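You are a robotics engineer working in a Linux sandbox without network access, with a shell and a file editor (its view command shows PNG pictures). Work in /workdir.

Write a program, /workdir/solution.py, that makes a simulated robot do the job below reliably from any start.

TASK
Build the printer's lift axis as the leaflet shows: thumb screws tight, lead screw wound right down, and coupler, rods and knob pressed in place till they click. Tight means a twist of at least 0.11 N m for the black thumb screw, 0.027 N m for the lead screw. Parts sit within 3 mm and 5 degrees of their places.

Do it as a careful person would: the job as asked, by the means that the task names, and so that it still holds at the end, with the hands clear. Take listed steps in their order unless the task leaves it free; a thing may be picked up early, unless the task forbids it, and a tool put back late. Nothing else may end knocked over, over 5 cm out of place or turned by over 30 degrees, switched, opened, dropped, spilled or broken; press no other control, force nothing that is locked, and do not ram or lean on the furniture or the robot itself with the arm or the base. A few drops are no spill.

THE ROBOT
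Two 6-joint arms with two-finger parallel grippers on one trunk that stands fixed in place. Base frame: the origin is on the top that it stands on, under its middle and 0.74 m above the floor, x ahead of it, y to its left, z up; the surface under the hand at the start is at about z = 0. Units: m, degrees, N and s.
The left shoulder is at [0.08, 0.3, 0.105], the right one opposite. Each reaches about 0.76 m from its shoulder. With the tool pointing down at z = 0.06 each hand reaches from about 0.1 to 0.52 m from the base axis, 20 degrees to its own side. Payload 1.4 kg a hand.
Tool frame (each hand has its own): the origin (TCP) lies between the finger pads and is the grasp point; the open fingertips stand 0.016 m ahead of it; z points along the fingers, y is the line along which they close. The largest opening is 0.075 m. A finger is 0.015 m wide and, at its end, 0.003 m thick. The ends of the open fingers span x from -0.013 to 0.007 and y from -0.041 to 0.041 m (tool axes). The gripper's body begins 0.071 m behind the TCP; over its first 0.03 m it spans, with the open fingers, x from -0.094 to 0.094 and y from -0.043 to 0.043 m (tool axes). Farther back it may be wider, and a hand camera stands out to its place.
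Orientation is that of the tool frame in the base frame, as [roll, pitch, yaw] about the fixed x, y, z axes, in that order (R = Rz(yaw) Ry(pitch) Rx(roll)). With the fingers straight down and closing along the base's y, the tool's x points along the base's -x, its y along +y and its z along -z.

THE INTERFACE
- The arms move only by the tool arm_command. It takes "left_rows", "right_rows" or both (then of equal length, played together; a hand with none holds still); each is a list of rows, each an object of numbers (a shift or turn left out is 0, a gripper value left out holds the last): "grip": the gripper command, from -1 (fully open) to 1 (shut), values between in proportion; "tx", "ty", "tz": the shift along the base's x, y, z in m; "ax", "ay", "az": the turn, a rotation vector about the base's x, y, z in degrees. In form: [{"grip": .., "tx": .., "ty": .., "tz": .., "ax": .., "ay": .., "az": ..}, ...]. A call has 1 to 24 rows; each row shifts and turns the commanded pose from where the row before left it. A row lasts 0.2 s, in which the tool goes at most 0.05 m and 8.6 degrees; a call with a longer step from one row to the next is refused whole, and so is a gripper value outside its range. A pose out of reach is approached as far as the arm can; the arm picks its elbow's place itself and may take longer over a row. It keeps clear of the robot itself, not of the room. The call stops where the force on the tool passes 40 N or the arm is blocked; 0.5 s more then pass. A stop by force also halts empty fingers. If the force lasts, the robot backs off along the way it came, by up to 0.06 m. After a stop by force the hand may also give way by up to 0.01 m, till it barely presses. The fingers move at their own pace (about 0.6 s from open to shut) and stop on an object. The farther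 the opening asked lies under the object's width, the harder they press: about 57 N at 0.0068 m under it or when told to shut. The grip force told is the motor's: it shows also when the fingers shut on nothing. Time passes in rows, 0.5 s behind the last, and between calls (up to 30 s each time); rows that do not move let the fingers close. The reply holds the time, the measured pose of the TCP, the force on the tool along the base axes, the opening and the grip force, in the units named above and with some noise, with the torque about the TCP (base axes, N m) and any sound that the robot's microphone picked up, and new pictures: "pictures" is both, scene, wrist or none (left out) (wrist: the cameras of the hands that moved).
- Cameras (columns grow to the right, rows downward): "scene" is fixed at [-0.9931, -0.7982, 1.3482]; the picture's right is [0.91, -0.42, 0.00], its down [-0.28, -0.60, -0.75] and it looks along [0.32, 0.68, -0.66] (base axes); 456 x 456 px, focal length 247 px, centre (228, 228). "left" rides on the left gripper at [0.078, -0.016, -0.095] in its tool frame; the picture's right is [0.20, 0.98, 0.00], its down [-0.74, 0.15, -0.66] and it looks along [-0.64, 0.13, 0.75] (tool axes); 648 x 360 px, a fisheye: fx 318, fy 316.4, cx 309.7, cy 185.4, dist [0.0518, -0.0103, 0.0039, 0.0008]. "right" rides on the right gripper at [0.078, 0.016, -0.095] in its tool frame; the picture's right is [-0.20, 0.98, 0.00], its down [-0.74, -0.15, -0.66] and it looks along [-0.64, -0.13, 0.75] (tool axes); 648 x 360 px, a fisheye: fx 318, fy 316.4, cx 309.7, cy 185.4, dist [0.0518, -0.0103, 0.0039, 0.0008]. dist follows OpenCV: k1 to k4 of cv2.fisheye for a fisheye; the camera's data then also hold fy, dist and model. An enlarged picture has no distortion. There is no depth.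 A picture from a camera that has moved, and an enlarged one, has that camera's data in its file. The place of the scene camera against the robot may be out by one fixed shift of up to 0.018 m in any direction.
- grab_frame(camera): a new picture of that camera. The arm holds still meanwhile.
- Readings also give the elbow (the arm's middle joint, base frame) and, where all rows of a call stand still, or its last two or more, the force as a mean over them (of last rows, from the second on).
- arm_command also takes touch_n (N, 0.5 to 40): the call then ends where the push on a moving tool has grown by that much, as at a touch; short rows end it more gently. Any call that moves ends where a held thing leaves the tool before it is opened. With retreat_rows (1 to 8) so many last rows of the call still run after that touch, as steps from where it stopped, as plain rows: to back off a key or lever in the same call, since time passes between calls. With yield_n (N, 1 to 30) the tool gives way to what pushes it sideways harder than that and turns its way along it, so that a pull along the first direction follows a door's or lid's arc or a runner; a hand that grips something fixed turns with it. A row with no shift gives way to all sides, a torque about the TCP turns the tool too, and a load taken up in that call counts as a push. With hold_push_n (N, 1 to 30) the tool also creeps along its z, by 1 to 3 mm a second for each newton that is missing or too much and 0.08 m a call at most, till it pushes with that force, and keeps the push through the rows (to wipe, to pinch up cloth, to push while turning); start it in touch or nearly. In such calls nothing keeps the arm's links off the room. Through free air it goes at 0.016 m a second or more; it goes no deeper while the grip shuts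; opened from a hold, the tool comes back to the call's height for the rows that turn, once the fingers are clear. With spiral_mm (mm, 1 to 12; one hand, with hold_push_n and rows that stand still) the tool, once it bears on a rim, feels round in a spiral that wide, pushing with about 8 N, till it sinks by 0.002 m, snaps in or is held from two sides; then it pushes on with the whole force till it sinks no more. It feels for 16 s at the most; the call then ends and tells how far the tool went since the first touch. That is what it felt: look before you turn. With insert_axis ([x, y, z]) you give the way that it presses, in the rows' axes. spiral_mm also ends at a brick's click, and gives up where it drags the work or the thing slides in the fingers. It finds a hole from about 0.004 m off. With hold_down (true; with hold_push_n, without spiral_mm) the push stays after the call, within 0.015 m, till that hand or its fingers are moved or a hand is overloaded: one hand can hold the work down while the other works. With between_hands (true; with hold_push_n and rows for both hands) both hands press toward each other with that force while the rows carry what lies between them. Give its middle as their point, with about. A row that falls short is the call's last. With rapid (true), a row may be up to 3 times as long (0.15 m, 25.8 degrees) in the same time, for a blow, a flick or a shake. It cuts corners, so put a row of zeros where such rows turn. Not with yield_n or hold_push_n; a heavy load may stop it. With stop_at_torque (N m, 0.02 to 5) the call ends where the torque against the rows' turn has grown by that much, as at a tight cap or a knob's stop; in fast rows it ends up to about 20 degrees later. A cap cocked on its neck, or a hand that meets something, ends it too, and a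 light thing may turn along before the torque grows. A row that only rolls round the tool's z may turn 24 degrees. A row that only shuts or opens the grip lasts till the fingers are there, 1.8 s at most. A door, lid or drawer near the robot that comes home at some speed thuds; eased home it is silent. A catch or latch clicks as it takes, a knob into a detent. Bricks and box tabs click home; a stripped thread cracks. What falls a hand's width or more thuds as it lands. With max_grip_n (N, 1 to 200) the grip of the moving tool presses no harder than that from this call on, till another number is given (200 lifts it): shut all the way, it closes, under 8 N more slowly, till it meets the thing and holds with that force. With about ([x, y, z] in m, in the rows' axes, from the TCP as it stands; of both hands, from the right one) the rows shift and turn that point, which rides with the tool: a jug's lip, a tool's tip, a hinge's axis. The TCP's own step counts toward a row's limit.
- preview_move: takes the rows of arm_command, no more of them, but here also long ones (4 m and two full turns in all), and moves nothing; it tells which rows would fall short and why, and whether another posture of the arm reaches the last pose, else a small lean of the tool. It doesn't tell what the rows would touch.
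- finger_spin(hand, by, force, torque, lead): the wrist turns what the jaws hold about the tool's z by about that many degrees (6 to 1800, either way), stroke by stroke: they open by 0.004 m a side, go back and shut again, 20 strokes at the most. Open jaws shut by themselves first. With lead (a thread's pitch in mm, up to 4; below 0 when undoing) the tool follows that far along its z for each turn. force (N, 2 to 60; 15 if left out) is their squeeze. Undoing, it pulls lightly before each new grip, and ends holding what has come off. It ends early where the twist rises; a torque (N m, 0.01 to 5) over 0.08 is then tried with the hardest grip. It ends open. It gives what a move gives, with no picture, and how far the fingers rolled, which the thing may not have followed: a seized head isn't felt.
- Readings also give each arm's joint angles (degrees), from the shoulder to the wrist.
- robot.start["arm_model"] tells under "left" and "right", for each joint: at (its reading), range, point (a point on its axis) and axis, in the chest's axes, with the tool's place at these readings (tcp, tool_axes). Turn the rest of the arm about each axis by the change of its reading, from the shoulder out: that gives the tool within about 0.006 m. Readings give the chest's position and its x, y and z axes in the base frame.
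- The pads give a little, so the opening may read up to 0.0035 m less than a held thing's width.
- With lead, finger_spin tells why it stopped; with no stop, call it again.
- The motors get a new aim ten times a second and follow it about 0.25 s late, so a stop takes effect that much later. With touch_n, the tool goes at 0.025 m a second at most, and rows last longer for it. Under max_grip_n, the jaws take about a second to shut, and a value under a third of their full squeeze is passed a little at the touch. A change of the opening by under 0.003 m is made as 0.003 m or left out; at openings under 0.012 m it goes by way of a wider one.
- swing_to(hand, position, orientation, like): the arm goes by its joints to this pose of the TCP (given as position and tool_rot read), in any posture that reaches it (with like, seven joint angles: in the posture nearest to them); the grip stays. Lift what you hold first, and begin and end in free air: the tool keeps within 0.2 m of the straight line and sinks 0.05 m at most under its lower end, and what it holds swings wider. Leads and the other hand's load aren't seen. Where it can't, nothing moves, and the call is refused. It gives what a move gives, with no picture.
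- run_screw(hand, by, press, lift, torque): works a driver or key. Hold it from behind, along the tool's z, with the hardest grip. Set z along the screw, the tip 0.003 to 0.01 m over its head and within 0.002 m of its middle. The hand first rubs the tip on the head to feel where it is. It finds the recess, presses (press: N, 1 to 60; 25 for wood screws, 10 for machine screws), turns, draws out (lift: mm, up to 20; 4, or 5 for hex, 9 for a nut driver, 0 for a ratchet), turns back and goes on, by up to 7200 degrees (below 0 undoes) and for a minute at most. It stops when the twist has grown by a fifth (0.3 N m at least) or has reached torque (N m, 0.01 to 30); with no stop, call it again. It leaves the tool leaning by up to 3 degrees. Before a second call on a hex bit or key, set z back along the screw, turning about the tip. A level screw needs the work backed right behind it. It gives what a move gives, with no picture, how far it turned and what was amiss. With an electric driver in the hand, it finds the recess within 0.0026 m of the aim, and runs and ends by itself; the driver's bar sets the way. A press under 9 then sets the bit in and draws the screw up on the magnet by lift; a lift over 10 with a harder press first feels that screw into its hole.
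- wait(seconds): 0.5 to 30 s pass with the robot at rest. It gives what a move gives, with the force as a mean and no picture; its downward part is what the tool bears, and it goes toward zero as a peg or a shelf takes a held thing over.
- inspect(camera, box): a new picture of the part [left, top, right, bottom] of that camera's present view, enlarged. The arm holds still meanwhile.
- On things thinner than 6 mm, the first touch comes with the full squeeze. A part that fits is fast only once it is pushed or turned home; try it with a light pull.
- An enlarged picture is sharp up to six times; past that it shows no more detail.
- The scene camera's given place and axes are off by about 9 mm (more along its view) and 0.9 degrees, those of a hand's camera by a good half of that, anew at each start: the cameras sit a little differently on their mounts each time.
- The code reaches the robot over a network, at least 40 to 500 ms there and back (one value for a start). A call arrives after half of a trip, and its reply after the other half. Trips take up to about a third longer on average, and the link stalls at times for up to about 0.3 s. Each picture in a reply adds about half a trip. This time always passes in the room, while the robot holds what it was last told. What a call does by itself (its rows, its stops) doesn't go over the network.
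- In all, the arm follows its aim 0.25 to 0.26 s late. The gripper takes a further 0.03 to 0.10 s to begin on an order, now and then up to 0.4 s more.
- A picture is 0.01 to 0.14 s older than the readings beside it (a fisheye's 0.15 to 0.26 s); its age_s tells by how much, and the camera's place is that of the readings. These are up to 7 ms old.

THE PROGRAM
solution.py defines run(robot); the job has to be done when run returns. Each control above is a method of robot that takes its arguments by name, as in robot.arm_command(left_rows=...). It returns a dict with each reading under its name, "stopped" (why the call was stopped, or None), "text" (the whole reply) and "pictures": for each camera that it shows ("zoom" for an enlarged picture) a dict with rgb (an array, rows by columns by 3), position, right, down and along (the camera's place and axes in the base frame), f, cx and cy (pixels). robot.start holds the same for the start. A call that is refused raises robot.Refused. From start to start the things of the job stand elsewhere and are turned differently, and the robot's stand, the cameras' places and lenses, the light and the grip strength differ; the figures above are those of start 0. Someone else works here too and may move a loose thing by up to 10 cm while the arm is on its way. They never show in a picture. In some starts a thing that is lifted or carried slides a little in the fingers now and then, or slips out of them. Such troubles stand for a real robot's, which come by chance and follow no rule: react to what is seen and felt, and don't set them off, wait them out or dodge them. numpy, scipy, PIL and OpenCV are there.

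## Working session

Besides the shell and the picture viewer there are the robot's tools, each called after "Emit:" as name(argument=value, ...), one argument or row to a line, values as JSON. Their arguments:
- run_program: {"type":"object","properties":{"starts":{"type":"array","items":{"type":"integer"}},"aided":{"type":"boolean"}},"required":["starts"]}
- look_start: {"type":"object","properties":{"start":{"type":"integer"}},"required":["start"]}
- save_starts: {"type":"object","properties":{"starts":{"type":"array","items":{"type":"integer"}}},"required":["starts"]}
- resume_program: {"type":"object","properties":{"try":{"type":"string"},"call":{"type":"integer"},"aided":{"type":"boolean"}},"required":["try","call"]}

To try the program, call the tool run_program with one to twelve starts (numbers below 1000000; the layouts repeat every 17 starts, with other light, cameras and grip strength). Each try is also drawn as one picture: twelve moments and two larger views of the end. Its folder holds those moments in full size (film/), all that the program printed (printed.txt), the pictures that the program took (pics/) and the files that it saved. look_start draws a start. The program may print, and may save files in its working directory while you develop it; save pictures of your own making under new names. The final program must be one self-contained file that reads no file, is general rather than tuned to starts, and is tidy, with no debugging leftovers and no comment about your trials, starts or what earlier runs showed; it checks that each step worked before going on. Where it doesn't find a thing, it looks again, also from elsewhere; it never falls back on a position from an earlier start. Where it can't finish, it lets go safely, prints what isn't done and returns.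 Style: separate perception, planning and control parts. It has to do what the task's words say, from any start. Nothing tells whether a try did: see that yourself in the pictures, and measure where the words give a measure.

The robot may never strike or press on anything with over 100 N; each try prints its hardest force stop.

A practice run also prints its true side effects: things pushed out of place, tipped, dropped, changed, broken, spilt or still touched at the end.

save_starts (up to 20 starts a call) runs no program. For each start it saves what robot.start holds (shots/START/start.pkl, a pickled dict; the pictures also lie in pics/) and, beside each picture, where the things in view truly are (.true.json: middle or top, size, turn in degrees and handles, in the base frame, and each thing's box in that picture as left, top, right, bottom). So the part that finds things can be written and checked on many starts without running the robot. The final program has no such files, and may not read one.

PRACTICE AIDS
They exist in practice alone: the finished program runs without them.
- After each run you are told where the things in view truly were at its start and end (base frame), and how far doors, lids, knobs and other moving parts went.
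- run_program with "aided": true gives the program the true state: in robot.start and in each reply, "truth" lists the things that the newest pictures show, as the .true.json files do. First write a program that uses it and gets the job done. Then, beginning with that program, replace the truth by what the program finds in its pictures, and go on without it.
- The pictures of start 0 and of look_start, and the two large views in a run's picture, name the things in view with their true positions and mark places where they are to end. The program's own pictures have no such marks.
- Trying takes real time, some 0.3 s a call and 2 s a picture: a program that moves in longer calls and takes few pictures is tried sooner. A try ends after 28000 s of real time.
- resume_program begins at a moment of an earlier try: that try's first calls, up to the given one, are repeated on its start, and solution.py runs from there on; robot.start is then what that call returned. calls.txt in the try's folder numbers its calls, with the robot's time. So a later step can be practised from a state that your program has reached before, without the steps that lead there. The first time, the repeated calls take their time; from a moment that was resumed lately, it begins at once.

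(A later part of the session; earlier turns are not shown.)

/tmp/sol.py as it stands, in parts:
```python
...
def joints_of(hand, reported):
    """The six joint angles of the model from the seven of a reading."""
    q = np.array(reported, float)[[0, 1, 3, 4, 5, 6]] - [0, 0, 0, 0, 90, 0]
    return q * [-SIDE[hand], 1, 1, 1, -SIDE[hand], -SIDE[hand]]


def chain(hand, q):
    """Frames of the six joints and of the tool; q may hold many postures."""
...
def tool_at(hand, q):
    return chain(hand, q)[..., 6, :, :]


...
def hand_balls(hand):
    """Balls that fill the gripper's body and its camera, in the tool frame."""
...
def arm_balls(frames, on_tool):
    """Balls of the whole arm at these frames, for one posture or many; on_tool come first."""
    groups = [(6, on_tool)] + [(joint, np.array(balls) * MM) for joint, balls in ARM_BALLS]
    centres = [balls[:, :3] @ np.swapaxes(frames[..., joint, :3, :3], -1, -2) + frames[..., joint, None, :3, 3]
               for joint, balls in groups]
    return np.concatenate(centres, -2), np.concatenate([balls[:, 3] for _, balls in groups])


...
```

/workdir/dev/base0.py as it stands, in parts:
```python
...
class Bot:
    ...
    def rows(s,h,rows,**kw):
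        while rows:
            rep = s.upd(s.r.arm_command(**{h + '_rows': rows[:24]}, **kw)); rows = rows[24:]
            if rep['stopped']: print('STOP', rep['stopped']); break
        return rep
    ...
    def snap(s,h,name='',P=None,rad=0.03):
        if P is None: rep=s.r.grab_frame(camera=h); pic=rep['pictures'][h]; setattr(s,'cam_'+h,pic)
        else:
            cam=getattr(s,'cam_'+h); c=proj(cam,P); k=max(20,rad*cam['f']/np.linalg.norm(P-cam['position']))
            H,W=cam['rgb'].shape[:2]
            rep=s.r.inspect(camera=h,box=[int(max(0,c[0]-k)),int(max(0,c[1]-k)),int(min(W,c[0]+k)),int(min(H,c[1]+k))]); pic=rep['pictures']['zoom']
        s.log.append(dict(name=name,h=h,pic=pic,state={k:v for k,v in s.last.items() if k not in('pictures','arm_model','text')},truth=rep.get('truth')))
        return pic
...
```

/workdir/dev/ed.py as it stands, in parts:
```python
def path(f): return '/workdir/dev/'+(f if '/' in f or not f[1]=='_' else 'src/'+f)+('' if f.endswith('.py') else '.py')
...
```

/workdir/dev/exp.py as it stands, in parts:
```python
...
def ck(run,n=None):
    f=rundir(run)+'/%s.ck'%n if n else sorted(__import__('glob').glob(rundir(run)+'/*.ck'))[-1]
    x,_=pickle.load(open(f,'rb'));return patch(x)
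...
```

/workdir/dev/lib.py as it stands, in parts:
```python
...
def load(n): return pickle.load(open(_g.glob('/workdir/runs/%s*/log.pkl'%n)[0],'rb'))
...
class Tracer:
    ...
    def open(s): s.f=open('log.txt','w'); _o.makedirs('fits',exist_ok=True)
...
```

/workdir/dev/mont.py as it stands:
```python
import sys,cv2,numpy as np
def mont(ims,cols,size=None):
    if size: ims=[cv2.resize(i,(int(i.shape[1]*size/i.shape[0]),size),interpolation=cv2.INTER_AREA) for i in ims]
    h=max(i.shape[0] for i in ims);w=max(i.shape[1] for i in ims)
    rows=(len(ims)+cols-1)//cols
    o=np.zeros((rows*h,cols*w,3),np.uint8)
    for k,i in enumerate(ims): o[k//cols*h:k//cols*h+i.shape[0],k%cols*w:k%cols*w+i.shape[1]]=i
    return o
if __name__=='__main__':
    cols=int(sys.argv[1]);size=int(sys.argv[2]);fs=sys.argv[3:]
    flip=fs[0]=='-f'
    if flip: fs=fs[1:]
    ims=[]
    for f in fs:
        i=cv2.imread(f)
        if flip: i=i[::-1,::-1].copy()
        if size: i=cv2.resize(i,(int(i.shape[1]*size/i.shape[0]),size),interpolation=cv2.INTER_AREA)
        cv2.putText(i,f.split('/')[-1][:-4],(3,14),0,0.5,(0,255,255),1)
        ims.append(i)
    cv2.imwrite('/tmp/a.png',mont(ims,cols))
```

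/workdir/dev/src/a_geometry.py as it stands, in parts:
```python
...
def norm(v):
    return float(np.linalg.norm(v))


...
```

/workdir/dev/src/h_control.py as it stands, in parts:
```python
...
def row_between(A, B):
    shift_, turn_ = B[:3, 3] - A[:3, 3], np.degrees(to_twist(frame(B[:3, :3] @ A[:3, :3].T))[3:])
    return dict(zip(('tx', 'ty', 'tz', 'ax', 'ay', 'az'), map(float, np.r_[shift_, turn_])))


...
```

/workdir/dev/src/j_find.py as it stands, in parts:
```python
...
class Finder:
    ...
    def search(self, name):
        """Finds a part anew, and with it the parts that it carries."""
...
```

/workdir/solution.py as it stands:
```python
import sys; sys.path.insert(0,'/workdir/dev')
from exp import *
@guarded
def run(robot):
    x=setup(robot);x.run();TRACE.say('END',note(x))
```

```bash
cd /workdir/runs; grep -h SETTLE 070*/log.txt 063*/log.txt 060*/log.txt | sed -E 's/SETTLE \[\[.*\]\] dq/dq/' | awk '{print}' | python3 -c "
import sys,re,numpy as np
for l in sys.stdin:
    m=re.search(r'dq \[(.*?)\] q \[(.*?)\] F \[(.*?)\]',l)
    if not m: continue
    dq=np.array(m.group(1).split(),float)
    if abs(dq).max()>0.9: print(l.strip()[:150])
"; grep -c SETTLE 070*/log.txt | head -3; sed -n 745,753p 070_start137/calls.txt | cut -c1-400
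```

```text
[752 1553] dq [-0.02  0.16  0.09  0.09 -0.05 -5.19] q [-93. -23. 108.  74. -29. 110.] F [-2.2 -1.2  0.4]
[771 1584] dq [ 0.16  0.01 -0.07 -0.06 -0.05 -5.2 ] q [-93. -23. 108.  74. -29. 109.] F [-1.7 -0.6  1.6]
[798 1634] dq [-0.04 -0.09  0.04 -0.14  0.02 -5.29] q [-93. -23. 108.  74. -29. 110.] F [-2.  -0.5 -0.4]
[817 1667] dq [ 0.08  0.03 -0.1  -0.13  0.01 -5.37] q [-93. -23. 108.  74. -28. 109.] F [-0.8 -0.7 -0.2]
[844 1718] dq [-0.07  0.03  0.21 -0.26 -0.07 -6.1 ] q [-93. -23. 108.  74. -28. 109.] F [-0.5 -0.3 -1.3]
[863 1751] dq [-0.02  0.02 -0.02  0.02 -0.05 -5.46] q [-93. -22. 107.  75. -28. 110.] F [-1.2  0.9 -1.6]
[727 1171] dq [-0.01  0.75 -1.04 -0.15  0.13 -0.01] q [34.  6. 93. 78.  1. 84.] F [ 0.4  0.5 -1.6]
[747 1190] dq [ 0.08  0.45 -1.36  0.18  0.46 -0.02] q [34.  5. 92. 77.  0. 84.] F [1.2 0.7 0. ]
[1743 3409] dq [-0.34 -0.32 -0.25 -0.99  0.37 -0.07] q [  4.  52.  57.  57. -22.  15.] F [ 0.2 -5.1  5.6]
[650 1274] dq [ 0.09  0.26 -1.24  0.77  0.01  0.12] q [37. 46. 62. 61.  9. 51.] F [1.6 1.7 0.6]
[156 302] dq [ 0.09  0.05  0.08 -0.05 -1.06  0.08] q [-59.  11. 112.  53.  -4. -95.] F [-0.6  0.3 -7.9]
[908 1706] dq [ 0.02 -0.66  1.2  -0.81  0.07  0.29] q [ 52. -10.  99.  82. -25. 108.] F [-0.1 -1.7  0.1]
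[932 1744] dq [-0.06 -0.   -0.15  1.36 -0.16 -0.82] q [ 64. -21. 145.  36.   7.  18.] F [ 0.5 -4.1 12.1]
[953 1775] dq [ 0.07 -0.01  0.51 -1.09 -0.07  0.18] q [68. 10. 75. 75. 11. 31.] F [-2.  -1.  -1.5]
[340 582] dq [ 0.   -0.4  -0.12  1.02 -0.1   0.01] q [-18. -21. 155.   6. -13. -14.] F [-10.6   2.   14.6]
070_start137/log.txt:8
070_start138/log.txt:4
070_start139/log.txt:5
745 1539.7 s arm_command
746 1541.4 s arm_command
747 1543.3 s arm_command
748 1545.3 s arm_command
749 1547.2 s arm_command
750 1548.9 s arm_command
751 1550.8 s arm_command
752 1552.7 s arm_command
753 1556.4 s arm_command
```

```bash
cd /workdir/dev; cat rs.sh; cat exp.py | head -80; ls ../runs/070_start137/*.ck | tr '\n' ' ' | sed 's#../runs/070_start137/##g'
```

```text
#!/bin/bash
# rs.sh RUN CK [hook code] : writes a resume script
cat > /workdir/solution.py <<EOF
import sys; sys.path.insert(0,'/workdir/dev')
from exp import *
import lib
@guarded
def run(robot):
    x=restore(robot,'$1','$2');${3:-pass}
    x.run();TRACE.say('END',note(x))
EOF
"""dev helpers for aided experiments"""
from lib import *
class X_: pass
def setup(robot):
    TRACE.open();x=Job(robot);TRACE.link=x.link;TRACE.truth=robot.start.get('truth',[]);TRACE.seen.append(TRACE.truth);TRACE.note=note
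    return x
def layout_truth(s):
    import glob;u=[]
    for f in sorted(glob.glob('/workdir/shots/%d/pics/*.true.json'%(s%17))):
        d=json.load(open(f));d=d if isinstance(d,list) else d.get('things',d)
        u+=[t for t in d if not any(t['name']==v['name'] and norm(np.subtract(t['centre'],v['centre']))<0.005 for v in u)]
    return u
def all_truth():
    u=[]
    for d in TRACE.seen[::-1]:
        for k in set(t['name'] for t in d):
            have=[v for v in u if v['name']==k];most=2 if k in('black thumb screw','guide rod','stop sleeve','brass bushing','leaflet') else 1
            for t in d:
                if t['name']==k and sum(v['name']==k for v in u)<most and not any(norm(np.subtract(t['centre'],v['centre']))<0.02 for v in have): u.append(t)
    return u
def true_pose(t):
    k=TRUE[t['name']];T=on_table(*t['centre'][:2],t['yaw']+90*(k=='strap'),t['centre'][2])@turn(Y,t['tilt'])
    return T@shift(*-middle_of(k))
def from_truth(x,truth):
    b=x.belief;x.planner.clutter=[]
    for t in truth:
        if t['name'] in TRUE:
            k=TRUE[t['name']];n=k
            if k in('screw','rod','sleeve','bushing'): n=k+(' 2' if k+' 1' in b.local else ' 1')
            if k=='foot' and k in b.local: continue
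            T=true_pose(t)
            if t['tilt']==0 and k not in('rod','lead screw','screw'): T[2,3]=0
            b.put(n,'base',T,resting_doubts(n,T)[0]*6)
        elif t['name']=='leaflet': x.planner.clutter.append(Block(on_table(*t['centre'][:2],t['yaw'],t['centre'][2]),np.array(t['size'])/2))
        else: x.planner.clutter.append(Block(on_table(*t['centre'][:2],t['yaw'],t['centre'][2]),np.array(t['size'])/2))
    if not any(t['name']=='leaflet' for t in truth): x.planner.clutter.append(Block(shift(0.6,0.3,0.13),(0.1,0.45,0.135)))
    L=b.pose('lead screw');b.put('stand','base',on_table(L[0,3],L[1,3],90),spread([2,2,0.2],[0.1,0.1,0.5]))
def lift(x):
    for h in HANDS:
        a=x.arms[h];p=a.pose()[:3,3]
        a.glide(shift(p[0],p[1],0.14)@turn(Y,-3)@frame(a.pose()[:3,:3]),rest=0);a.glide(shift(p[0]-0.01,p[1],0.23)@turn(Y,-20)@frame(a.pose()[:3,:3]),pace=1,rest=0)
        a.glide(shift(min(p[0],0.26),p[1],0.23)@frame(a.pose()[:3,:3]),pace=1,rest=0)
def calibrate(x,h,n=7):
    b=x.belief;x.eyes.measure_fingers(h)
    F=b.pose('foot')[:3,3]+[0,0,0.02];sp=x.planner.space(h)
    P=viewing_poses(b.local[camera_of(h)],F,[0.2,0.26,0.32],[40,50,60,70,80],np.arange(0,360,10),[14],[-25,0,25]);q,g=sp.postures(P,6)
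    ok=(g>=0.0299)&(P[:,2,3]>0.115)&(P[:,0,3]<0.33);q=q[ok];P=P[ok];w=np.array([1,1,1,1,1,0.6])
    first=np.argmax(P[:,2,3]-0.001*np.linalg.norm(q-x.arms[h].joints(),axis=1));ch=[first]
    while len(ch)<n: ch.append(np.argmax(cdist(q*w,q[ch]*w).min(1)))
    order=[ch.pop(0)]
    while ch: order.append(ch.pop(int(np.argmin(cdist(q[[order[-1]]],q[ch])[0]))))
    for k,i in enumerate(order):
        x.hands.travel(h,q[i],0.028)
        if k==0:
            v=x.eyes.wide(h);T=b.relative(camera_of(h),'foot')[0]
            m=(likeness('teal',v.tones(cv2.blur(v.smooth,(3,3))))>0.5).astype(np.uint8);_,lab,stt,cen=cv2.connectedComponentsWithStats(m)
            c0=v.project(apply(T,[0,0,0.02]));j=1+np.argmax(stt[1:,4]/(100+np.linalg.norm(cen[1:]-c0,axis=1)))
            G=frame(Rotation.from_rotvec(np.cross(v.rays(c0),v.rays(cen[j]))).as_matrix())@T
            b.constrain(camera_of(h),'foot',G,np.linalg.inv(spread(6,10)))
        x.eyes.measure(h,'foot')
    report(x,h)
def report(x,h):
    b=x.belief;TRACE.say(h,'errors',b.errors[h].round(2).tolist(),'mount',b.local[camera_of(h)][:3,3].round(4),'sd',np.sqrt(np.diag(b.relative('base',h)[2])).round(4))
def truth_of(x,name):
    p=apply(x.belief.pose(name),middle_of(name));c=[t for t in TRACE.truth if TRUE.get(t['name'])==kind_of(name)]
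    if not c: return None
    t=min(c,key=lambda t:norm(t['centre']-p));return (t['centre'],t['yaw'],t['tilt'],'est',p.round(4).tolist(),round(yaw_of(x.belief.pose(name)),1),round(lean_of(x.belief.pose(name)),1))
def snap(x,h,name,tag):
    b=x.belief;T=b.relative(camera_of(h),name)[0];c=corners_of(shape_of(name));v=x.eyes.close(h,apply(T,c+0.012*np.sign(c-middle_of(name))))
    if v is not None: cv2.imwrite(tag+'.jpg',v.rgb[::-1,::-1,::-1])

def save(x,name):
    r=x.link.robot;x.link.robot=None;pickle.dump((x,TRACE.calls),open(name+'.ck','wb'));x.link.robot=r;TRACE.say('CHECKPOINT',name,TRACE.calls)
def restore(robot,run,name):
    TRACE.open();x,TRACE.calls=pickle.load(open(rundir(run)+'/'+name+'.ck','rb'));x.link.robot=robot;TRACE.note=note;TRACE.link=x.link;TRACE.truth=robot.start.get('truth',[])
    return patch(x)
def guarded(f):
    import traceback
    def run(robot):
        try: f(robot)
0000.ck 0083.ck 0124.ck 0129.ck 0161.ck 0191.ck 0226.ck 0272.ck 0388.ck 0506.ck 0537.ck 0571.ck 0617.ck 0678.ck 0721.ck 0936.ck 0984.ck 1021.ck 1076.ck 1119.ck 1226.ck 1265.ck 
```

```bash
cd /workdir/dev; cat > /workdir/solution.py <<'EOF'
import sys; sys.path.insert(0,'/workdir/dev')
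from exp import *
def run(robot):
    s=robot.start
    print([ (j.get('range')) for j in s['arm_model']['left']['joints']] if 'arm_model' in s and 'joints' in s['arm_model']['left'] else str(s.get('arm_model'))[:900])
    print(s['text'][:700])
    for k in range(4):
        r=robot.arm_command(left_rows=[{'ax':0,'ay':0,'az':0}]) if k==0 else None
        if r: print(r['left_joint angles'], r['text'][:300])
    q=joints_of('left',s['left_joint angles'])
    T=tool_at('left',q); z=T[:3,2]
    for a in (3,3,3,-3,-3,-3,-3,-3,-3):
        r=robot.arm_command(left_rows=[{'tz':0.003*(a>0),'ax':a*z[0],'ay':a*z[1],'az':a*z[2]},{}])
        print(a, joints_of('left',r['left_joint angles']).round(1), r['left_moment'], r['stopped'], r['text'][:120].replace('\n',' '))
EOF
```

```text
(no output)
```

Emit:
resume_program(
  try="070_start137",
  call=744,
  aided=true,
)

```text
start 137: the program ran to its end; ended at 1551 s after 10 calls; force stops 0; side effects: la sleeve1 is still touched; picture: runs/071_start137/film.png
truly, at the start (base frame, m): axis foot middle [0.179, 0.1, 0.023], turned -87.0 degrees; lift motor middle [0.118, -0.152, 0.03], turned -88.0 degrees; motor strap middle [0.274, 0.284, 0.004], turned -68.0 degrees; stop sleeve middle [0.285, -0.005, 0.03], turned 16.0 degrees; brass bushing middle [0.366, 0.159, 0.012], turned -54.0 degrees; stop sleeve middle [0.348, 0.11, 0.03], turned 104.0 degrees; brass bushing middle [0.271, 0.131, 0.012], turned -177.0 degrees; lift carriage middle [0.226, -0.231, 0.01], turned -39.0 degrees; top block middle [0.125, -0.04, 0.009], turned 153.0 degrees; black thumb screw middle [0.362, -0.162, 0.026], turned 90.0 degrees; guide rod middle [0.362, -0.036, 0.09], turned 90.0 degrees; black thumb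 screw middle [0.408, -0.217, 0.006], turned -22.0 degrees; guide rod middle [0.362, -0.078, 0.09], turned 90.0 degrees; shaft coupler middle [0.259, 0.2, 0.01], turned 31.0 degrees; lead screw middle [0.362, -0.12, 0.073], turned 90.0 degrees; jog knob middle [0.248, 0.379, 0.009], turned 66.0 degrees
truly, at the end (base frame, m): axis foot middle [0.178, 0.1, 0.023], turned -89.0 degrees; lift motor middle [0.178, 0.1, 0.038], turned 91.0 degrees; motor strap middle [0.178, 0.1, 0.05], turned -89.0 degrees; stop sleeve middle [0.177, 0.142, 0.058], turned 27.0 degrees; brass bushing middle [0.366, 0.159, 0.012], turned -54.0 degrees; stop sleeve middle [0.178, 0.056, 0.216], turned 42.0 degrees; brass bushing middle [0.271, 0.131, 0.012], turned -177.0 degrees; lift carriage middle [0.226, -0.231, 0.01], turned -39.0 degrees; top block middle [0.125, -0.04, 0.009], turned 153.0 degrees; black thumb screw middle [0.147, 0.099, 0.053], turned -61.0 degrees; guide rod middle [0.177, 0.142, 0.093], turned -134.0 degrees; black thumb screw middle [0.209, 0.1, 0.053], turned -149.0 degrees; guide rod middle [0.179, 0.058, 0.093], turned -104.0 degrees; shaft coupler middle [0.178, 0.1, 0.069], turned 153.0 degrees; lead screw middle [0.362, -0.12, 0.073], turned 90.0 degrees; jog knob middle [0.248, 0.379, 0.009], turned 66.0 degrees
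s: [93.1, -22.9, 0.0, 108.1, 74.0, 118.8, -109.4]
left_elbow: [0.0641, 0.3829, 0.3481]
right_position: [0.1868, -0.0713, 0.2654]
right_tool_rot: [166.7, 45.9, -106.5]
right_wrist_force: [-0.8, -0.4, -1.2]
right_moment: [0.0, 0.02, 0.0]
right_gripper_width: 0.075
right_gripper_force: 0.1
right_joint angles: [44.2, -20.5, 0.0, 96.6, 67.7, 57.1, -23.9]
right_elbow: [0.0078, -0.3511, 0.3521]
left joints allow a turn about the tool's z of: [0.0, -250.0]
chest position: [0.0
[93.1, -22.9, 0.0, 108.0, 74.0, 118.8, -109.4] clock: 1538.9
left_position: [0.1632, 0.053, 0.2474]
left_tool_rot: [167.2, -32.9, -13.3]
left_wrist_force: [-0.6, -0.2, -1.9]
left_mean force: [-0.53, 0.45, -0.98]
left_moment: [-0.12, 0.06, 0.17]
left_gripper_width: 0.0185
left_gripper_force: 58.1
left_joint angles: [93.1, -22.9, 0.0, 108.0, 74.0,
3 [-93.1 -23.  107.6  74.6 -28.9 109.5] [-0.17, 0.09, 0.24] None clock: 1540.2 left_position: [0.1635, 0.0543, 0.2495] left_tool_rot: [167.4, -33.0, -13.4] left_wrist_force: [-1.4, 1.3,
3 [-93.1 -23.  107.6  74.6 -28.9 109.5] [-0.17, 0.13, 0.25] None clock: 1541.5 left_position: [0.1635, 0.0543, 0.2496] left_tool_rot: [167.4, -33.0, -13.4] left_wrist_force: [-1.1, 0.7,
3 [-93.7 -22.9 107.3  75.3 -29.3 109.4] [-0.18, 0.12, 0.26] None clock: 1542.7 left_position: [0.162, 0.0551, 0.2506] left_tool_rot: [168.0, -33.3, -14.1] left_wrist_force: [-1.2, 0.5, 
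-3 [-93.8 -22.5 106.6  75.6 -29.3 109.4] [-0.11, 0.09, 0.15] None clock: 1544.0 left_position: [0.1614, 0.0536, 0.2526] left_tool_rot: [167.9, -33.2, -14.2] left_wrist_force: [-0.4, 0.7,
-3 [-94.1 -22.2 106.4  75.7 -29.5 109.3] [-0.06, 0.05, 0.06] None clock: 1545.5 left_position: [0.1606, 0.0523, 0.2527] left_tool_rot: [168.1, -33.4, -14.4] left_wrist_force: [-1.4, 0.9,
-3 [-94.2 -21.7 106.1  75.6 -29.6 108. ] [0.0, 0.02, 0.0] None clock: 1546.8 left_position: [0.1606, 0.0513, 0.253] left_tool_rot: [167.4, -33.2, -13.1] left_wrist_force: [0.7, 0.2, -
-3 [-94.3 -21.3 105.5  75.7 -29.6 105.3] [0.01, -0.01, -0.02] None clock: 1548.1 left_position: [0.1609, 0.0511, 0.2538] left_tool_rot: [165.6, -32.6, -9.9] left_wrist_force: [1.1, 0.7, -
-3 [-94.5 -20.4 104.9  75.8 -29.8 102.1] [-0.03, -0.03, -0.05] None clock: 1549.3 left_position: [0.1608, 0.0503, 0.2535] left_tool_rot: [164.1, -31.9, -6.7] left_wrist_force: [0.7, 0.7, -
-3 [-94.6 -19.8 104.4  76.  -29.8  98.7] [0.0, 0.01, 0.01] None clock: 1550.6 left_position: [0.1606, 0.0507, 0.2531] left_tool_rot: [162.4, -30.8, -3.1] left_wrist_force: [1.8, 1.7, -
```

```bash
cd /workdir/dev; head -c 900 ../runs/071_start137/printed.txt; python3 - <<'EOF'
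from exp import *
x=ck('070_start137',721)
x=x[0] if isinstance(x,tuple) else x
print({h:x.belief.errors[h].round(1).tolist() for h in HANDS})
import pickle
s=pickle.load(open('/workdir/shots/0/start.pkl','rb'))
for h in HANDS: print(h,[j['range'] for j in (s['arm_model'][h]['joints'] if isinstance(s['arm_model'][h],dict) and 'joints' in s['arm_model'][h] else s['arm_model'][h])])
EOF
```

```text
{'left': {'at': [0.48, 25.16, 0.0, 78.82, 76.74, 89.59, 0.62], 'range': [[-148.0, 173.0], [-88.0, 118.0], [0.0, 0.0], [2.0, 175.0], [-88.0, 88.0], [2.0, 178.0], [-118.0, 118.0]], 'point': [[0.06, 0.3, -0.0409], [0.08, 0.2998, 0.0], [0.08, 0.2998, 0.0], [0.1922, 0.2989, 0.239], [0.4445, 0.2968, 0.238], [0.483, 0.2965, 0.1635], [0.4431, 0.2966, 0.1287]], 'axis': [[0.0, 0.0, -1.0], [0.0083, 1.0, 0.0], [0.0, 0.0, 0.0], [0.0083, 1.0, 0.0], [0.0083, 1.0, 0.0], [0.9999, -0.0083, -0.0126], [0.0127, 0.007, 0.9999]], 'slides': [False, False, False, False, False, False, False], 'tcp': [0.3974, 0.2955, -0.0017], 'tool_axes': [[-0.9999, -0.0026, 0.0127], [-0.0027, 1.0, -0.007], [-0.0127, -0.007, -0.9999]]}, 'right': {'at': [0.46, 26.32, 0.0, 73.67, 81.88, 90.28, 0.57], 'range': [[-148.0, 173.0], [-88.0, 118.0], [0.0, 0.0], [2.0, 175.0], [-88.0, 88.0], [2.0, 178.0], [-118.0, 118.0]], 'point': [[0.06, Traceback (most recent call last):
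  File "<stdin>", line 2, in <module>
  File "/workdir/dev/exp.py", line 114, in ck
    x,_=pickle.load(open(f,'rb'));return patch(x)
                    ~~~~^^^^^^^^
FileNotFoundError: [Errno 2] No such file or directory: '/workdir/runs/070_start137/721.ck'
```

```bash
cd /workdir/dev; python3 - <<'EOF'
from exp import *
import glob
for s in range(137,146):
    f=sorted(glob.glob('/workdir/runs/070_start%d/*.ck'%s))[-1]
    x=ck('070_start%d'%s,f[-7:-3])
    print(s,{h:x.belief.errors[h][0].round(1).tolist() for h in HANDS})
EOF
cat src/e_belief.py | sed -n 1,177p
```

```text
137 {'left': [0.2, 0.2, -0.3, 4.9, 0.5, 5.2], 'right': [-1.0, 0.1, 0.1, 0.0, -4.0, -0.6]}
138 {'left': [0.0, -0.0, -0.3, -4.5, -0.0, 0.7], 'right': [-0.1, -0.3, 0.1, 0.7, 0.9, 0.8]}
139 {'left': [-1.5, 0.1, 0.7, -1.8, -3.6, 0.9], 'right': [-0.5, -0.2, -0.2, 4.0, -1.1, -0.2]}
140 {'left': [0.1, 0.1, 0.0, 1.3, 0.0, 0.9], 'right': [0.6, 0.4, -0.2, -0.7, 1.8, 0.8]}
141 {'left': [0.5, 0.5, -0.2, 0.3, 0.7, 2.2], 'right': [0.2, 0.5, -0.6, -4.2, -0.4, 2.4]}
142 {'left': [0.2, 0.5, 0.3, 0.9, 0.0, 2.3], 'right': [-0.0, 0.2, -0.1, -1.9, -0.7, 0.3]}
143 {'left': [-0.8, -0.3, -0.4, -3.5, -1.0, 2.2], 'right': [-0.0, -0.5, -0.0, -1.1, 2.3, 1.6]}
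144 {'left': [-0.7, 0.6, -0.1, 0.9, -2.7, -1.7], 'right': [0.6, 0.2, 0.2, 0.3, 1.0, 2.6]}
145 {'left': [-0.6, 0.0, 0.0, -0.8, -0.8, -2.1], 'right': [-0.6, 0.2, -0.1, 1.7, -1.4, -0.3]}


class Belief:
    """A Kalman filter over the arms' errors and the poses of the cameras and parts.

    Each frame rides on a parent: the base, a hand or another part. An arm moves as if its stand
    were a little off its place, and a joint's true angle is its reading plus an offset, a sag under
    weight, its play, and a rest that changes with posture.
    """

    JOINT_ERRORS = np.array([[1.5, 0.6, 0.6, 3.5, 3.5, 3.5], [0.0, 0.04, 0.06, 0.3, 0.4, 0.3],
                             [0.06, 0.03, 0.03, 0.05, 0.06, 0.06], [0.06, 0.04, 0.04, 0.07, 0.08, 0.1]])
    USUAL_ERRORS = np.array([np.zeros(6), [0.0, 0.06, 0.06, 0.45, 0.6, 0.2],
                             [-0.13, -0.02, -0.01, -0.02, -0.03, -0.05], np.zeros(6)])

    def __init__(self):
        self.covariance = np.zeros((0, 0))
        self.slots, self.parent, self.local = {}, {}, {}
        self.errors, self.reading, self.play, self.load = {}, {}, {}, {}
        self.unlucky, self.trodden = {hand: [] for hand in HANDS}, {hand: [] for hand in HANDS}
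        self.shyness = {"robot's body": 0.0, 'other arm': 0.0}
        for hand in HANDS:
            self.allot(hand, np.diag(self.JOINT_ERRORS.ravel() ** 2))
            self.errors[hand] = self.USUAL_ERRORS.copy()
            self.put(hand + ' stand', 'base', shift(*shoulder(hand)) @ turn(Y, -0.7), spread([16, 6, 6], [0.6, 0.7, 0.1]))
            self.play[hand], self.load[hand] = np.zeros(6), 0.0

    def allot(self, name, covariance):
        if name not in self.slots:
            size = len(self.covariance)
            self.slots[name] = slice(size, size + len(covariance))
            self.covariance = np.pad(self.covariance, (0, len(covariance)))
        slot = self.slots[name]
        self.covariance[slot, :] = self.covariance[:, slot] = 0
        self.covariance[slot, slot] = covariance

    def put(self, name, parent, pose, covariance):
        self.allot(name, covariance)
        self.parent[name], self.local[name] = parent, pose

    def loosen(self, name, covariance):
        self.covariance[self.slots[name], self.slots[name]] += covariance

    def note_joints(self, hand, q, play=None):
        change = q - self.reading.get(hand, q)
        self.reading[hand] = q
        self.play[hand] = played(self.play[hand], change) if play is None else play
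        kept = np.exp(-max(0.0, norm(change) - 0.2) / 60)
        rest = slice(self.slots[hand].stop - 6, self.slots[hand].stop)
        self.errors[hand][3] *= kept
        self.covariance[rest, :] *= kept
        self.covariance[:, rest] *= kept
        self.covariance[rest, rest] += (1 - kept ** 2) * np.diag(self.JOINT_ERRORS[3] ** 2)

    def factors(self, hand, q, play):
        ones = np.ones(np.shape(q))
        return np.stack([ones, gravity_torques(chain(hand, q), self.load[hand]), ones * play, ones], -2)

    def true_joints(self, hand):
        q = self.reading[hand]
        return q + (self.factors(hand, q, self.play[hand]) * self.errors[hand]).sum(-2)

    def readings_for(self, hand, q, play=0.0):
        """What the joints read when they truly stand at q."""
        near = q - self.errors[hand][0]
        return q - (self.factors(hand, near, play) * self.errors[hand]).sum(-2)

    def camera_then(self, hand, q, play):
        """Where a hand's camera stood at earlier readings, by all that is known now."""
        true = q + (self.factors(hand, q, play) * self.errors[hand])[:3].sum(0)
        return self.frames(hand, true)[6] @ self.local[camera_of(hand)], self.links(hand, true)

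    def stand(self, hand):
        """Carries the arm from its drawn place to its true one."""
        return self.local[hand + ' stand'] @ shift(*-shoulder(hand))

    def frames(self, hand, q):
        return self.stand(hand) @ chain(hand, q)

    def links(self, hand, q):
        """Frames of the arm's bodies, which lead from the drawn shoulder to the true tool."""
        tool = self.frames(hand, q)[..., 6, :, :]
        drawn = solve_joints(hand, tool)
        frames = chain(hand, np.where(np.isnan(drawn).any(-1, keepdims=True), q, drawn))
        frames[..., 6, :, :] = tool
        return frames

    def solve(self, hand, poses):
        return solve_joints(hand, inverse(self.stand(hand)) @ poses)

    def locate(self, name):
        """A frame's pose in the base frame, and how the filter's state moves it."""
        if name == 'base':
            return np.eye(4), np.zeros((6, len(self.covariance)))
        if name in HANDS:
            frames, J = self.frames(name, self.true_joints(name)), self.locate(name + ' stand')[1]
            factors = np.radians(self.factors(name, self.reading[name], self.play[name]))
            J[:, self.slots[name]] = np.hstack([joint_twists(frames) * f for f in factors])
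            return frames[6], J
        T, J = self.locate(self.parent[name])
        T = T @ self.local[name]
        J[:, self.slots[name]] += adjoint(T)
        return T, J

    def pose(self, name):
        if name == 'base':
            return np.eye(4)
        if name in HANDS:
            return self.frames(name, self.true_joints(name))[6]
        return self.pose(self.parent[name]) @ self.local[name]

    def relative(self, a, b):
        """The pose of b in a, with its Jacobian and covariance as a twist in b's axes."""
        (Ta, Ja), (Tb, Jb) = self.locate(a), self.locate(b)
        J = adjoint(inverse(Tb)) @ (Jb - Ja)
        return inverse(Ta) @ Tb, J, J @ self.covariance @ J.T

    def reframe(self, name, change):
        """Moves a frame by a known change in its own axes."""
        self.local[name], slot, carry = self.local[name] @ change, self.slots[name], adjoint(inverse(change))
        self.covariance[slot, :] = carry @ self.covariance[slot, :]
        self.covariance[:, slot] = self.covariance[:, slot] @ carry.T

    def snapshot(self):
        return copy.deepcopy(vars(self))

    def go_back(self, snapshot):
        vars(self).update(snapshot)

    def forget(self, name):
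        self.parent.pop(name, None)
        self.local.pop(name, None)

    def swap(self, a, b):
        for table in (self.slots, self.parent, self.local):
            table[a], table[b] = table[b], table[a]

    def parts(self):
        return [name for name in self.local if kind_of(name) in SHAPES]

    def blocks(self, without=None):
        return [block for name in self.parts() if name != without for block in blocks_of(name, self.pose(name))]

    def held_by(self, hand):
        return next((name for name in self.parts() if self.parent[name] == hand), None)

    def hang(self, name, parent):
        """From now on the frame rides on another parent."""
        self.local[name], J, _ = self.relative(parent, name)
        self.parent[name] = parent
        change = np.eye(len(self.covariance))
        change[self.slots[name]] = J
        self.covariance = change @ self.covariance @ change.T

    def absorb(self, J, prior, twist, information):
        """Takes in a relative pose that evidence has moved by twist from a prior of that spread."""
        cross = self.covariance @ J.T
        step = cross @ np.linalg.solve(prior, twist)
        self.covariance -= cross @ np.linalg.solve(np.eye(6) + information @ prior, information) @ cross.T
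        self.covariance = (self.covariance + self.covariance.T) / 2
        for name, slot in self.slots.items():
            if name in HANDS:
                self.errors[name] = self.errors[name] + step[slot].reshape(4, 6)
            elif name in self.local:
                self.local[name] = self.local[name] @ from_twist(step[slot])

    def constrain(self, a, b, pose, information):
        """Takes in that b stands at this pose in a."""
        T, J, prior = self.relative(a, b)
        prior = prior + spread(0.01, 0.01)
        gain = prior @ np.linalg.solve(np.eye(6) + information @ prior, information)
        self.absorb(J, prior, gain @ to_twist(inverse(T) @ pose), information)


def played(play, change):
    """Where the links lie within their play, from -1 to 1, after the motors turn by change."""
    return np.clip(play + np.sign(change) * np.maximum(np.abs(change) - 0.05, 0) / 0.15, -1, 1)
```

```bash
cd /workdir/dev; sed -n 85,219p src/g_plan.py; python3 - <<'EOF'
from lib import *
for q in ([-93,-23,108,79,-28.5,114.7],[-93,-23,108,79,-28.5,120],[-93,-23,108,79,-28.5,90],[-93,-23,108,79,0,115]):
    q=np.array(q,float);hb=hand_balls('left');c,r=arm_balls(chain('left',q),hb);n=len(hb)
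    d=cdist(c[:n],c[n:])-r[:n,None]-r[n:]
    print(q,(d.min(0)[7:]*1e3).round(),[ (hb[i]*1e3).round().tolist() for i in d.argmin(0)[-3:]])
EOF
```

```text
    centres, radii = arm_balls(belief.links(hand, q), np.vstack([fingers[-26:], fingers[:20:3], hand_balls(hand)]))
    return centres.reshape(-1, 3), np.broadcast_to(radii, centres.shape[:-1]).ravel()


@functools.cache
def parked_shoulder(hand):
    """Balls of an arm that stay in the other's way also when it is parked."""
    centres, radii = arm_balls(chain(hand, mirrored(hand, PARKED)), np.zeros((0, 4)))
    return centres[:5], radii[:5] - 0.004


class Space:
    """The room as one arm meets it, with its fingers at some opening and perhaps a part in them."""

    def __init__(self, belief, hand, blocks, opening, cargo=None, other=None):
        self.belief, self.hand, self.blocks, self.other = belief, hand, blocks + TRUNK, other or parked_shoulder(OTHER[hand])
        self.fingers = finger_balls(opening)
        self.on_tool = np.vstack([self.fingers, hand_balls(hand)] + ([] if cargo is None else [cargo]))
        self.bare = len(self.fingers) + len(hand_balls(hand))

    def slack(self, q):
        """Degrees left to the nearest joint limit; negative beyond it."""
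        reading = q - self.belief.errors[self.hand][0]
        return np.nan_to_num(np.minimum(reading - LOWEST, HIGHEST - reading).min(-1), nan=-90.0)

    def clearance(self, q):
        """The least gap between the arm and anything else, for each posture. The body needs more."""
        q = np.atleast_2d(q)
        centres, radii = arm_balls(self.belief.links(self.hand, q), self.on_tool)
        count = len(self.on_tool)
        moving = np.r_[:count, count + BELOW_ELBOW:len(radii)]
        gap = gaps(centres[:, moving], radii[moving], self.blocks).min(1)
        gap = np.minimum(gap, wrist_reach(q) - 0.055)
        coarse = np.r_[:6, 8:len(self.fingers) - 4:3, len(self.fingers) - 4:count]
        own = count + np.arange(BELOW_ELBOW)
        apart = np.linalg.norm(centres[:, coarse, None] - centres[:, None, own], axis=-1)
        gap = np.minimum(gap, (apart - radii[coarse, None] - radii[own]).min((1, 2)) - 0.006)
        close = np.flatnonzero(np.minimum(*(np.linalg.norm(centres[:, 0, :2] - axis, axis=1) for axis in (0, shoulder(self.hand)[:2]))) < 0.26)
        if len(close):
            guarded = guard_gap(self.hand, q[close] - self.belief.errors[self.hand][0], self.on_tool[coarse[coarse < self.bare]])
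            gap[close] = np.minimum(gap[close], guarded - self.belief.shyness["robot's body"])
        mine = np.r_[coarse, count + BELOW_ELBOW - 2:len(radii)]
        apart = cdist(centres[:, mine].reshape(-1, 3), self.other[0]) - self.other[1]
        apart = (apart.min(1).reshape(len(q), -1) - radii[mine]).min(1)
        return np.minimum(gap, apart - 0.02 - self.belief.shyness['other arm'])

    def ill_luck(self, q):
        """A cost for postures like those at which something has just gone wrong."""
        away = np.linalg.norm((q[:, None] - np.reshape(self.belief.unlucky[self.hand], (-1, 6))) * JOINT_SWEEP, axis=-1)
        return 0.8 * np.exp(-(away / 0.07) ** 2).sum(1)

    def postures(self, poses, least_slack=2.0):
        """Joint angles and clearance for tool poses; the clearance is -1 out of reach."""
        q = self.belief.solve(self.hand, poses)
        gap = np.full(q.shape[:-1], -1.0)
        reachable = self.slack(q) >= least_slack
        if reachable.any():
            chosen = q[reachable]
            gap[reachable] = np.concatenate([self.clearance(chosen[i:i + 120]) for i in range(0, len(chosen), 120)])
        return q, gap

    def route(self, start, goal, berth=0.018):
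        """Postures that lead from start to goal in straight legs of the joints, or None.

        The way keeps a berth from all things, but near its ends only as much as these have. Where none
        is soon found, the legs that the arm has lately come by count as short."""
        rng, nodes = np.random.default_rng(0), np.array([start, goal])
        at_ends, blocked, free, trodden = self.clearance(nodes) - 0.002, set(), set(), ()

        def clear(q):
            away = cdist(q * JOINT_SWEEP, np.array([start, goal]) * JOINT_SWEEP)
            needed = (at_ends + np.maximum(0, 0.2 * away - 0.008)).min(1)
            return self.clearance(q) >= np.minimum(berth, needed)

        for count in (0, 30, 90, 200):
            stones = self.stepping_stones(start, goal, count, rng)
            nodes = np.vstack([nodes, stones[clear(stones)]]) if len(stones) else nodes
            if count == 90:
                trodden = len(nodes) + np.arange(len(self.belief.trodden[self.hand]))
                nodes = np.vstack([nodes, *self.belief.trodden[self.hand]])
            apart = cdist(nodes * JOINT_SWEEP, nodes * JOINT_SWEEP) + 0.03
            lengths = apart.copy()
            for a, b in zip(trodden, trodden[1:]):
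                lengths[a, b] = lengths[b, a] = 0.1 * apart[a, b]
            for a, b in blocked:
                lengths[a, b] = lengths[b, a] = 0
            for _ in range(200):
                before, way = dijkstra(lengths, indices=1, return_predecessors=True)[1], [0]
                if before[0] < 0:
                    break
                while way[-1] != 1:
                    way.append(before[way[-1]])
                for a, b in zip(way, way[1:]):
                    if (a, b) not in free and not clear(np.linspace(nodes[a], nodes[b], int(apart[a, b] / 0.012))).all():
                        blocked.add((a, b))
                        lengths[a, b] = lengths[b, a] = 0
                        break
                    free.add((a, b))
                else:
                    return nodes[way[1:]]
        return None

    def stepping_stones(self, start, goal, count, rng):
        """Postures between two others and above them, some a little way from either, and some with the arm folded."""
        if not count:
            return np.zeros((0, 6))
        share = np.clip(rng.uniform(-0.4, 1.4, (count, 1)), 0, 1)
        lifted = rng.uniform([-25, -50, -40, -45, -20, -25], [25, 5, 25, 20, 20, 25], (count, 6))
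        q = start + share * (goal - start) + lifted * rng.uniform(0.2, 1.2, (count, 1))
        swings = rng.uniform(min(start[0], goal[0]) - 30, max(start[0], goal[0]) + 30, count // 3)
        q[:len(swings), 0] = swings
        folded = [np.r_[a[0], b[1:]] for a in (start, goal) for b in (start, goal, PARKED, RAISED) if a is not b]
        near = []
        for T in self.belief.frames(self.hand, np.array([start, goal]))[:, 6]:
            near += [moved(T, rise * Z) for rise in (0.03, 0.06, 0.1) if count < 50]
            for back, aside, tilt in rng.uniform([0, -0.08, -25], [0.08, 0.03, 25], (count // 6, 3)):
                near.append(T @ shift(aside, 0, -back) @ turn(Y, tilt))
        q = np.vstack([q, folded, self.belief.solve(self.hand, np.array(near))])
        return q[self.slack(q) > 2]


PARKED, RAISED = np.array([42.0, -26, 100, 78, 0, 0]), np.array([0.0, -20, 75, 60, 0, 0])
JOINT_SWEEP = np.radians([0.35, 0.4, 0.38, 0.27, 0.2, 0.14])


def viewing_poses(mount, target, distances, elevations, rolls, asides):
    """Tool poses whose camera sees the target from these places, past the fingertips and so many degrees aside."""
    grids = np.meshgrid(distances, elevations, np.arange(0, 360, 12), rolls, (8, 17), asides)
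    d, elevation, azimuth, roll, past, aside = (grid.ravel() for grid in grids)
    sight = Rotation.from_euler('ZYX', np.c_[azimuth, elevation, roll], degrees=True)
    axis = sight * Rotation.from_euler('YZ', np.c_[-past, aside], degrees=True)
    camera = np.tile(np.eye(4), (len(d), 1, 1))
    camera[:, :3, :3] = axis.as_matrix() @ np.c_[Y, Z, X]
    camera[:, :3, 3] = target - d[:, None] * sight.apply(X)
    return camera @ inverse(mount)
[-93.  -23.  108.   79.  -28.5 114.7] [179. 159.  92.  30. -14.  -8. -13.] [[-44.0, 0.0, -180.0, 36.0], [-44.0, 0.0, -180.0, 36.0], [-44.0, 0.0, -180.0, 36.0]]
[-93.  -23.  108.   79.  -28.5 120. ] [179. 159.  92.  30. -14.  -8. -13.] [[-44.0, 0.0, -180.0, 36.0], [-44.0, 0.0, -180.0, 36.0], [-44.0, 0.0, -180.0, 36.0]]
[-93.  -23.  108.   79.  -28.5  90. ] [179. 159.  92.  30. -14.  -8. -13.] [[-44.0, 0.0, -180.0, 36.0], [-44.0, 0.0, -180.0, 36.0], [-44.0, 0.0, -180.0, 36.0]]
[-93. -23. 108.  79.   0. 115.] [179. 158.  91.  29. -16.  -9. -13.] [[-44.0, 0.0, -180.0, 36.0], [-44.0, 0.0, -180.0, 36.0], [-44.0, 0.0, -180.0, 36.0]]
```

View /workdir/runs/071_start137/film.png

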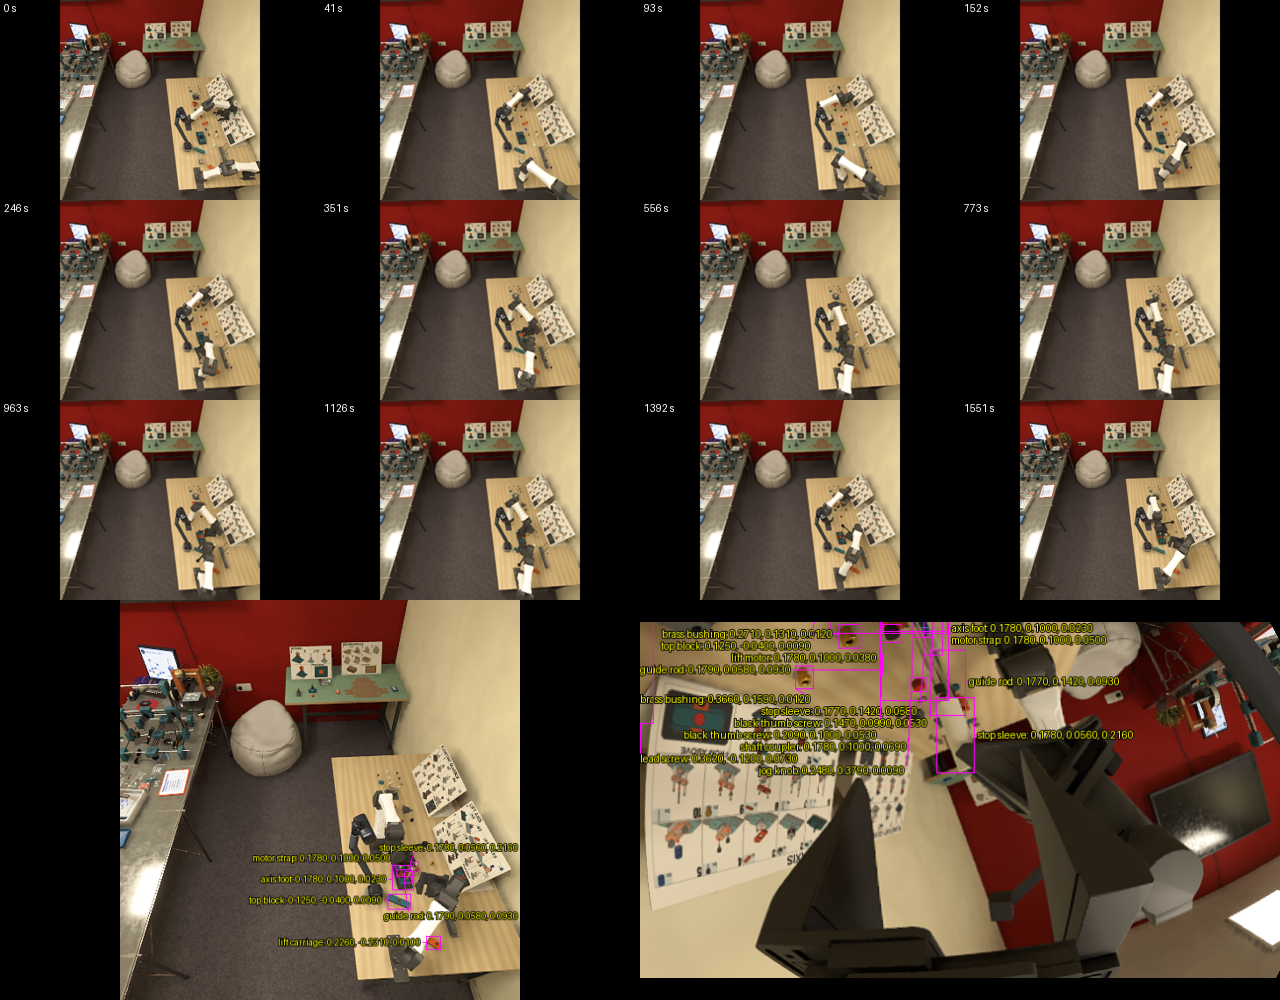

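```bash
cd /workdir/dev; cat > /workdir/solution.py <<'EOF'
import sys; sys.path.insert(0,'/workdir/dev')
from exp import *
def run(robot):
    r=robot.start
    def swing(h,q):
        T=tool_at(h,np.array(q,float))
        rot=Rotation.from_matrix(T[:3,:3]).as_euler('xyz',degrees=True)
        try: return robot.swing_to(hand=h,position=T[:3,3].tolist(),orientation=rot.tolist())
        except robot.Refused as e: print('refused',e)
    def go(h,q0,q1):
        n=int(np.abs(q1-q0).max()/4)+2
        P=tool_at(h,np.linspace(q0,q1,n));rows=[row_between(A,B) for A,B in zip(P,P[1:])]+[{},{}]
        for i in range(0,len(rows),24): r=robot.arm_command(**{h+'_rows':rows[i:i+24]})
        print(h,'aim',q1.round(),'read',joints_of(h,r[h+'_joint angles']).round(1),r['stopped'],'reach' in r['text'],np.round(norm(r[h+'_moment']),2))
        return r
    for h in HANDS:
        r=robot.wait(seconds=0.5)
        r=robot.swing_to(hand=h,position=r[h+'_position'],orientation=r[h+'_tool_rot'],like=r[h+'_joint angles'])
        q=joints_of(h,r[h+'_joint angles'])
        q1=q.copy();q1[1:4]=(-25,80,70);go(h,q,q1);q=q1
        q1=np.array([0,-20,80,60,0,0.]);go(h,q,q1);q=q1
        for j,a in ((5,110),(5,117.5),(5,-110),(5,-117.5),(5,0),(3,87.5),(3,60)):
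            q1=q.copy();q1[j]=a;go(h,q,q1);q=q1
EOF
```

```text
(no output)
```

Emit:
resume_program(
  try="070_start137",
  call=744,
  aided=true,
)

```text
start 137: the program ran to its end; ended at 1639 s after 31 calls; force stops 0; side effects: la sleeve1 is still touched; picture: runs/072_start137/film.png
truly, at the start (base frame, m): axis foot middle [0.179, 0.1, 0.023], turned -87.0 degrees; lift motor middle [0.118, -0.152, 0.03], turned -88.0 degrees; motor strap middle [0.274, 0.284, 0.004], turned -68.0 degrees; stop sleeve middle [0.285, -0.005, 0.03], turned 16.0 degrees; brass bushing middle [0.366, 0.159, 0.012], turned -54.0 degrees; stop sleeve middle [0.348, 0.11, 0.03], turned 104.0 degrees; brass bushing middle [0.271, 0.131, 0.012], turned -177.0 degrees; lift carriage middle [0.226, -0.231, 0.01], turned -39.0 degrees; top block middle [0.125, -0.04, 0.009], turned 153.0 degrees; black thumb screw middle [0.362, -0.162, 0.026], turned 90.0 degrees; guide rod middle [0.362, -0.036, 0.09], turned 90.0 degrees; black thumb screw middle [0.408, -0.217, 0.006], turned -22.0 degrees; guide rod middle [0.362, -0.078, 0.09], turned 90.0 degrees; shaft coupler middle [0.259, 0.2, 0.01], turned 31.0 degrees; lead screw middle [0.362, -0.12, 0.073], turned 90.0 degrees; jog knob middle [0.248, 0.379, 0.009], turned 66.0 degrees
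truly, at the end (base frame, m): axis foot middle [0.178, 0.1, 0.023], turned -89.0 degrees; lift motor middle [0.178, 0.1, 0.038], turned 91.0 degrees; motor strap middle [0.178, 0.1, 0.05], turned -89.0 degrees; stop sleeve middle [0.177, 0.142, 0.058], turned 27.0 degrees; brass bushing middle [0.366, 0.159, 0.012], turned -54.0 degrees; stop sleeve middle [0.383, 0.299, 0.344], turned -95.0 degrees; brass bushing middle [0.271, 0.131, 0.012], turned -177.0 degrees; lift carriage middle [0.226, -0.231, 0.01], turned -39.0 degrees; top block middle [0.125, -0.04, 0.009], turned 153.0 degrees; black thumb screw middle [0.147, 0.099, 0.053], turned -61.0 degrees; guide rod middle [0.177, 0.142, 0.093], turned -134.0 degrees; black thumb screw middle [0.209, 0.1, 0.053], turned -149.0 degrees; guide rod middle [0.179, 0.058, 0.093], turned -104.0 degrees; shaft coupler middle [0.178, 0.1, 0.069], turned 153.0 degrees; lead screw middle [0.362, -0.12, 0.073], turned 90.0 degrees; jog knob middle [0.248, 0.379, 0.009], turned 66.0 degrees
left aim [-93. -25.  80.  70. -29. 109.] read [-93.3 -24.6  80.7  70.6 -29.3 109.8] None False 0.06
left aim [  0. -20.  80.  60.   0.   0.] read [ -0.2 -20.1  80.2  60.8  -0.2   1. ] None False 0.06
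left aim [  0. -20.  80.  60.   0. 110.] read [ -0.2 -19.8  80.   60.4  -0.2 110. ] None False 0.04
left aim [  0. -20.  80.  60.   0. 118.] read [ -0.2 -19.8  80.   60.4  -0.1 115.1] None False 0.13
left aim [   0.  -20.   80.   60.    0. -110.] read [   0.1  -19.8   79.9   60.3    0.1 -109.5] None False 0.01
left aim [   0.  -20.   80.   60.    0. -118.] read [   0.1  -19.8   79.9   60.3    0.1 -117. ] None False 0.04
left aim [  0. -20.  80.  60.   0.   0.] read [  0.1 -19.9  80.   60.3   0.3  -0.4] None False 0.03
left aim [  0. -20.  80.  88.   0.   0.] read [ -0.2 -19.9  80.1  87.1  -0.1  -0. ] None False 0.02
left aim [  0. -20.  80.  60.   0.   0.] read [ -0.1 -19.9  79.9  61.4  -0.   -0.2] None False 0.06
right aim [ 44. -25.  80.  70. -33. -24.] read [ 44.3 -24.7  80.4  69.9 -32.9 -24. ] None False 0.03
right aim [  0. -20.  80.  60.   0.   0.] read [  0.4 -20.4  80.1  60.7  -0.2  -0.5] None False 0.02
right aim [  0. -20.  80.  60.   0. 110.] read [ -0.1 -20.1  80.1  60.   -0.3 109.1] None False 0.02
right aim [  0. -20.  80.  60.   0. 118.] read [ -0.1 -20.1  80.2  60.   -0.2 116.8] None False 0.05
right aim [   0.  -20.   80.   60.    0. -110.] read [   0.2  -20.    80.1   60.3    0.3 -109.8] None False 0.03
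right aim [   0.  -20.   80.   60.    0. -118.] read [   0.3  -20.    80.1   60.3    0.4 -117.2] None False 0.04
right aim [  0. -20.  80.  60.   0.   0.] read [  0.  -20.   80.1  60.2  -0.2  -1.1] None False 0.04
right aim [  0. -20.  80.  88.   0.   0.] read [  0.1 -19.9  80.2  86.8  -0.4  -0.3] None False 0.02
right aim [  0. -20.  80.  60.   0.   0.] read [ -0.1 -20.2  80.5  60.5  -0.2  -0.7] None False 0.04
```

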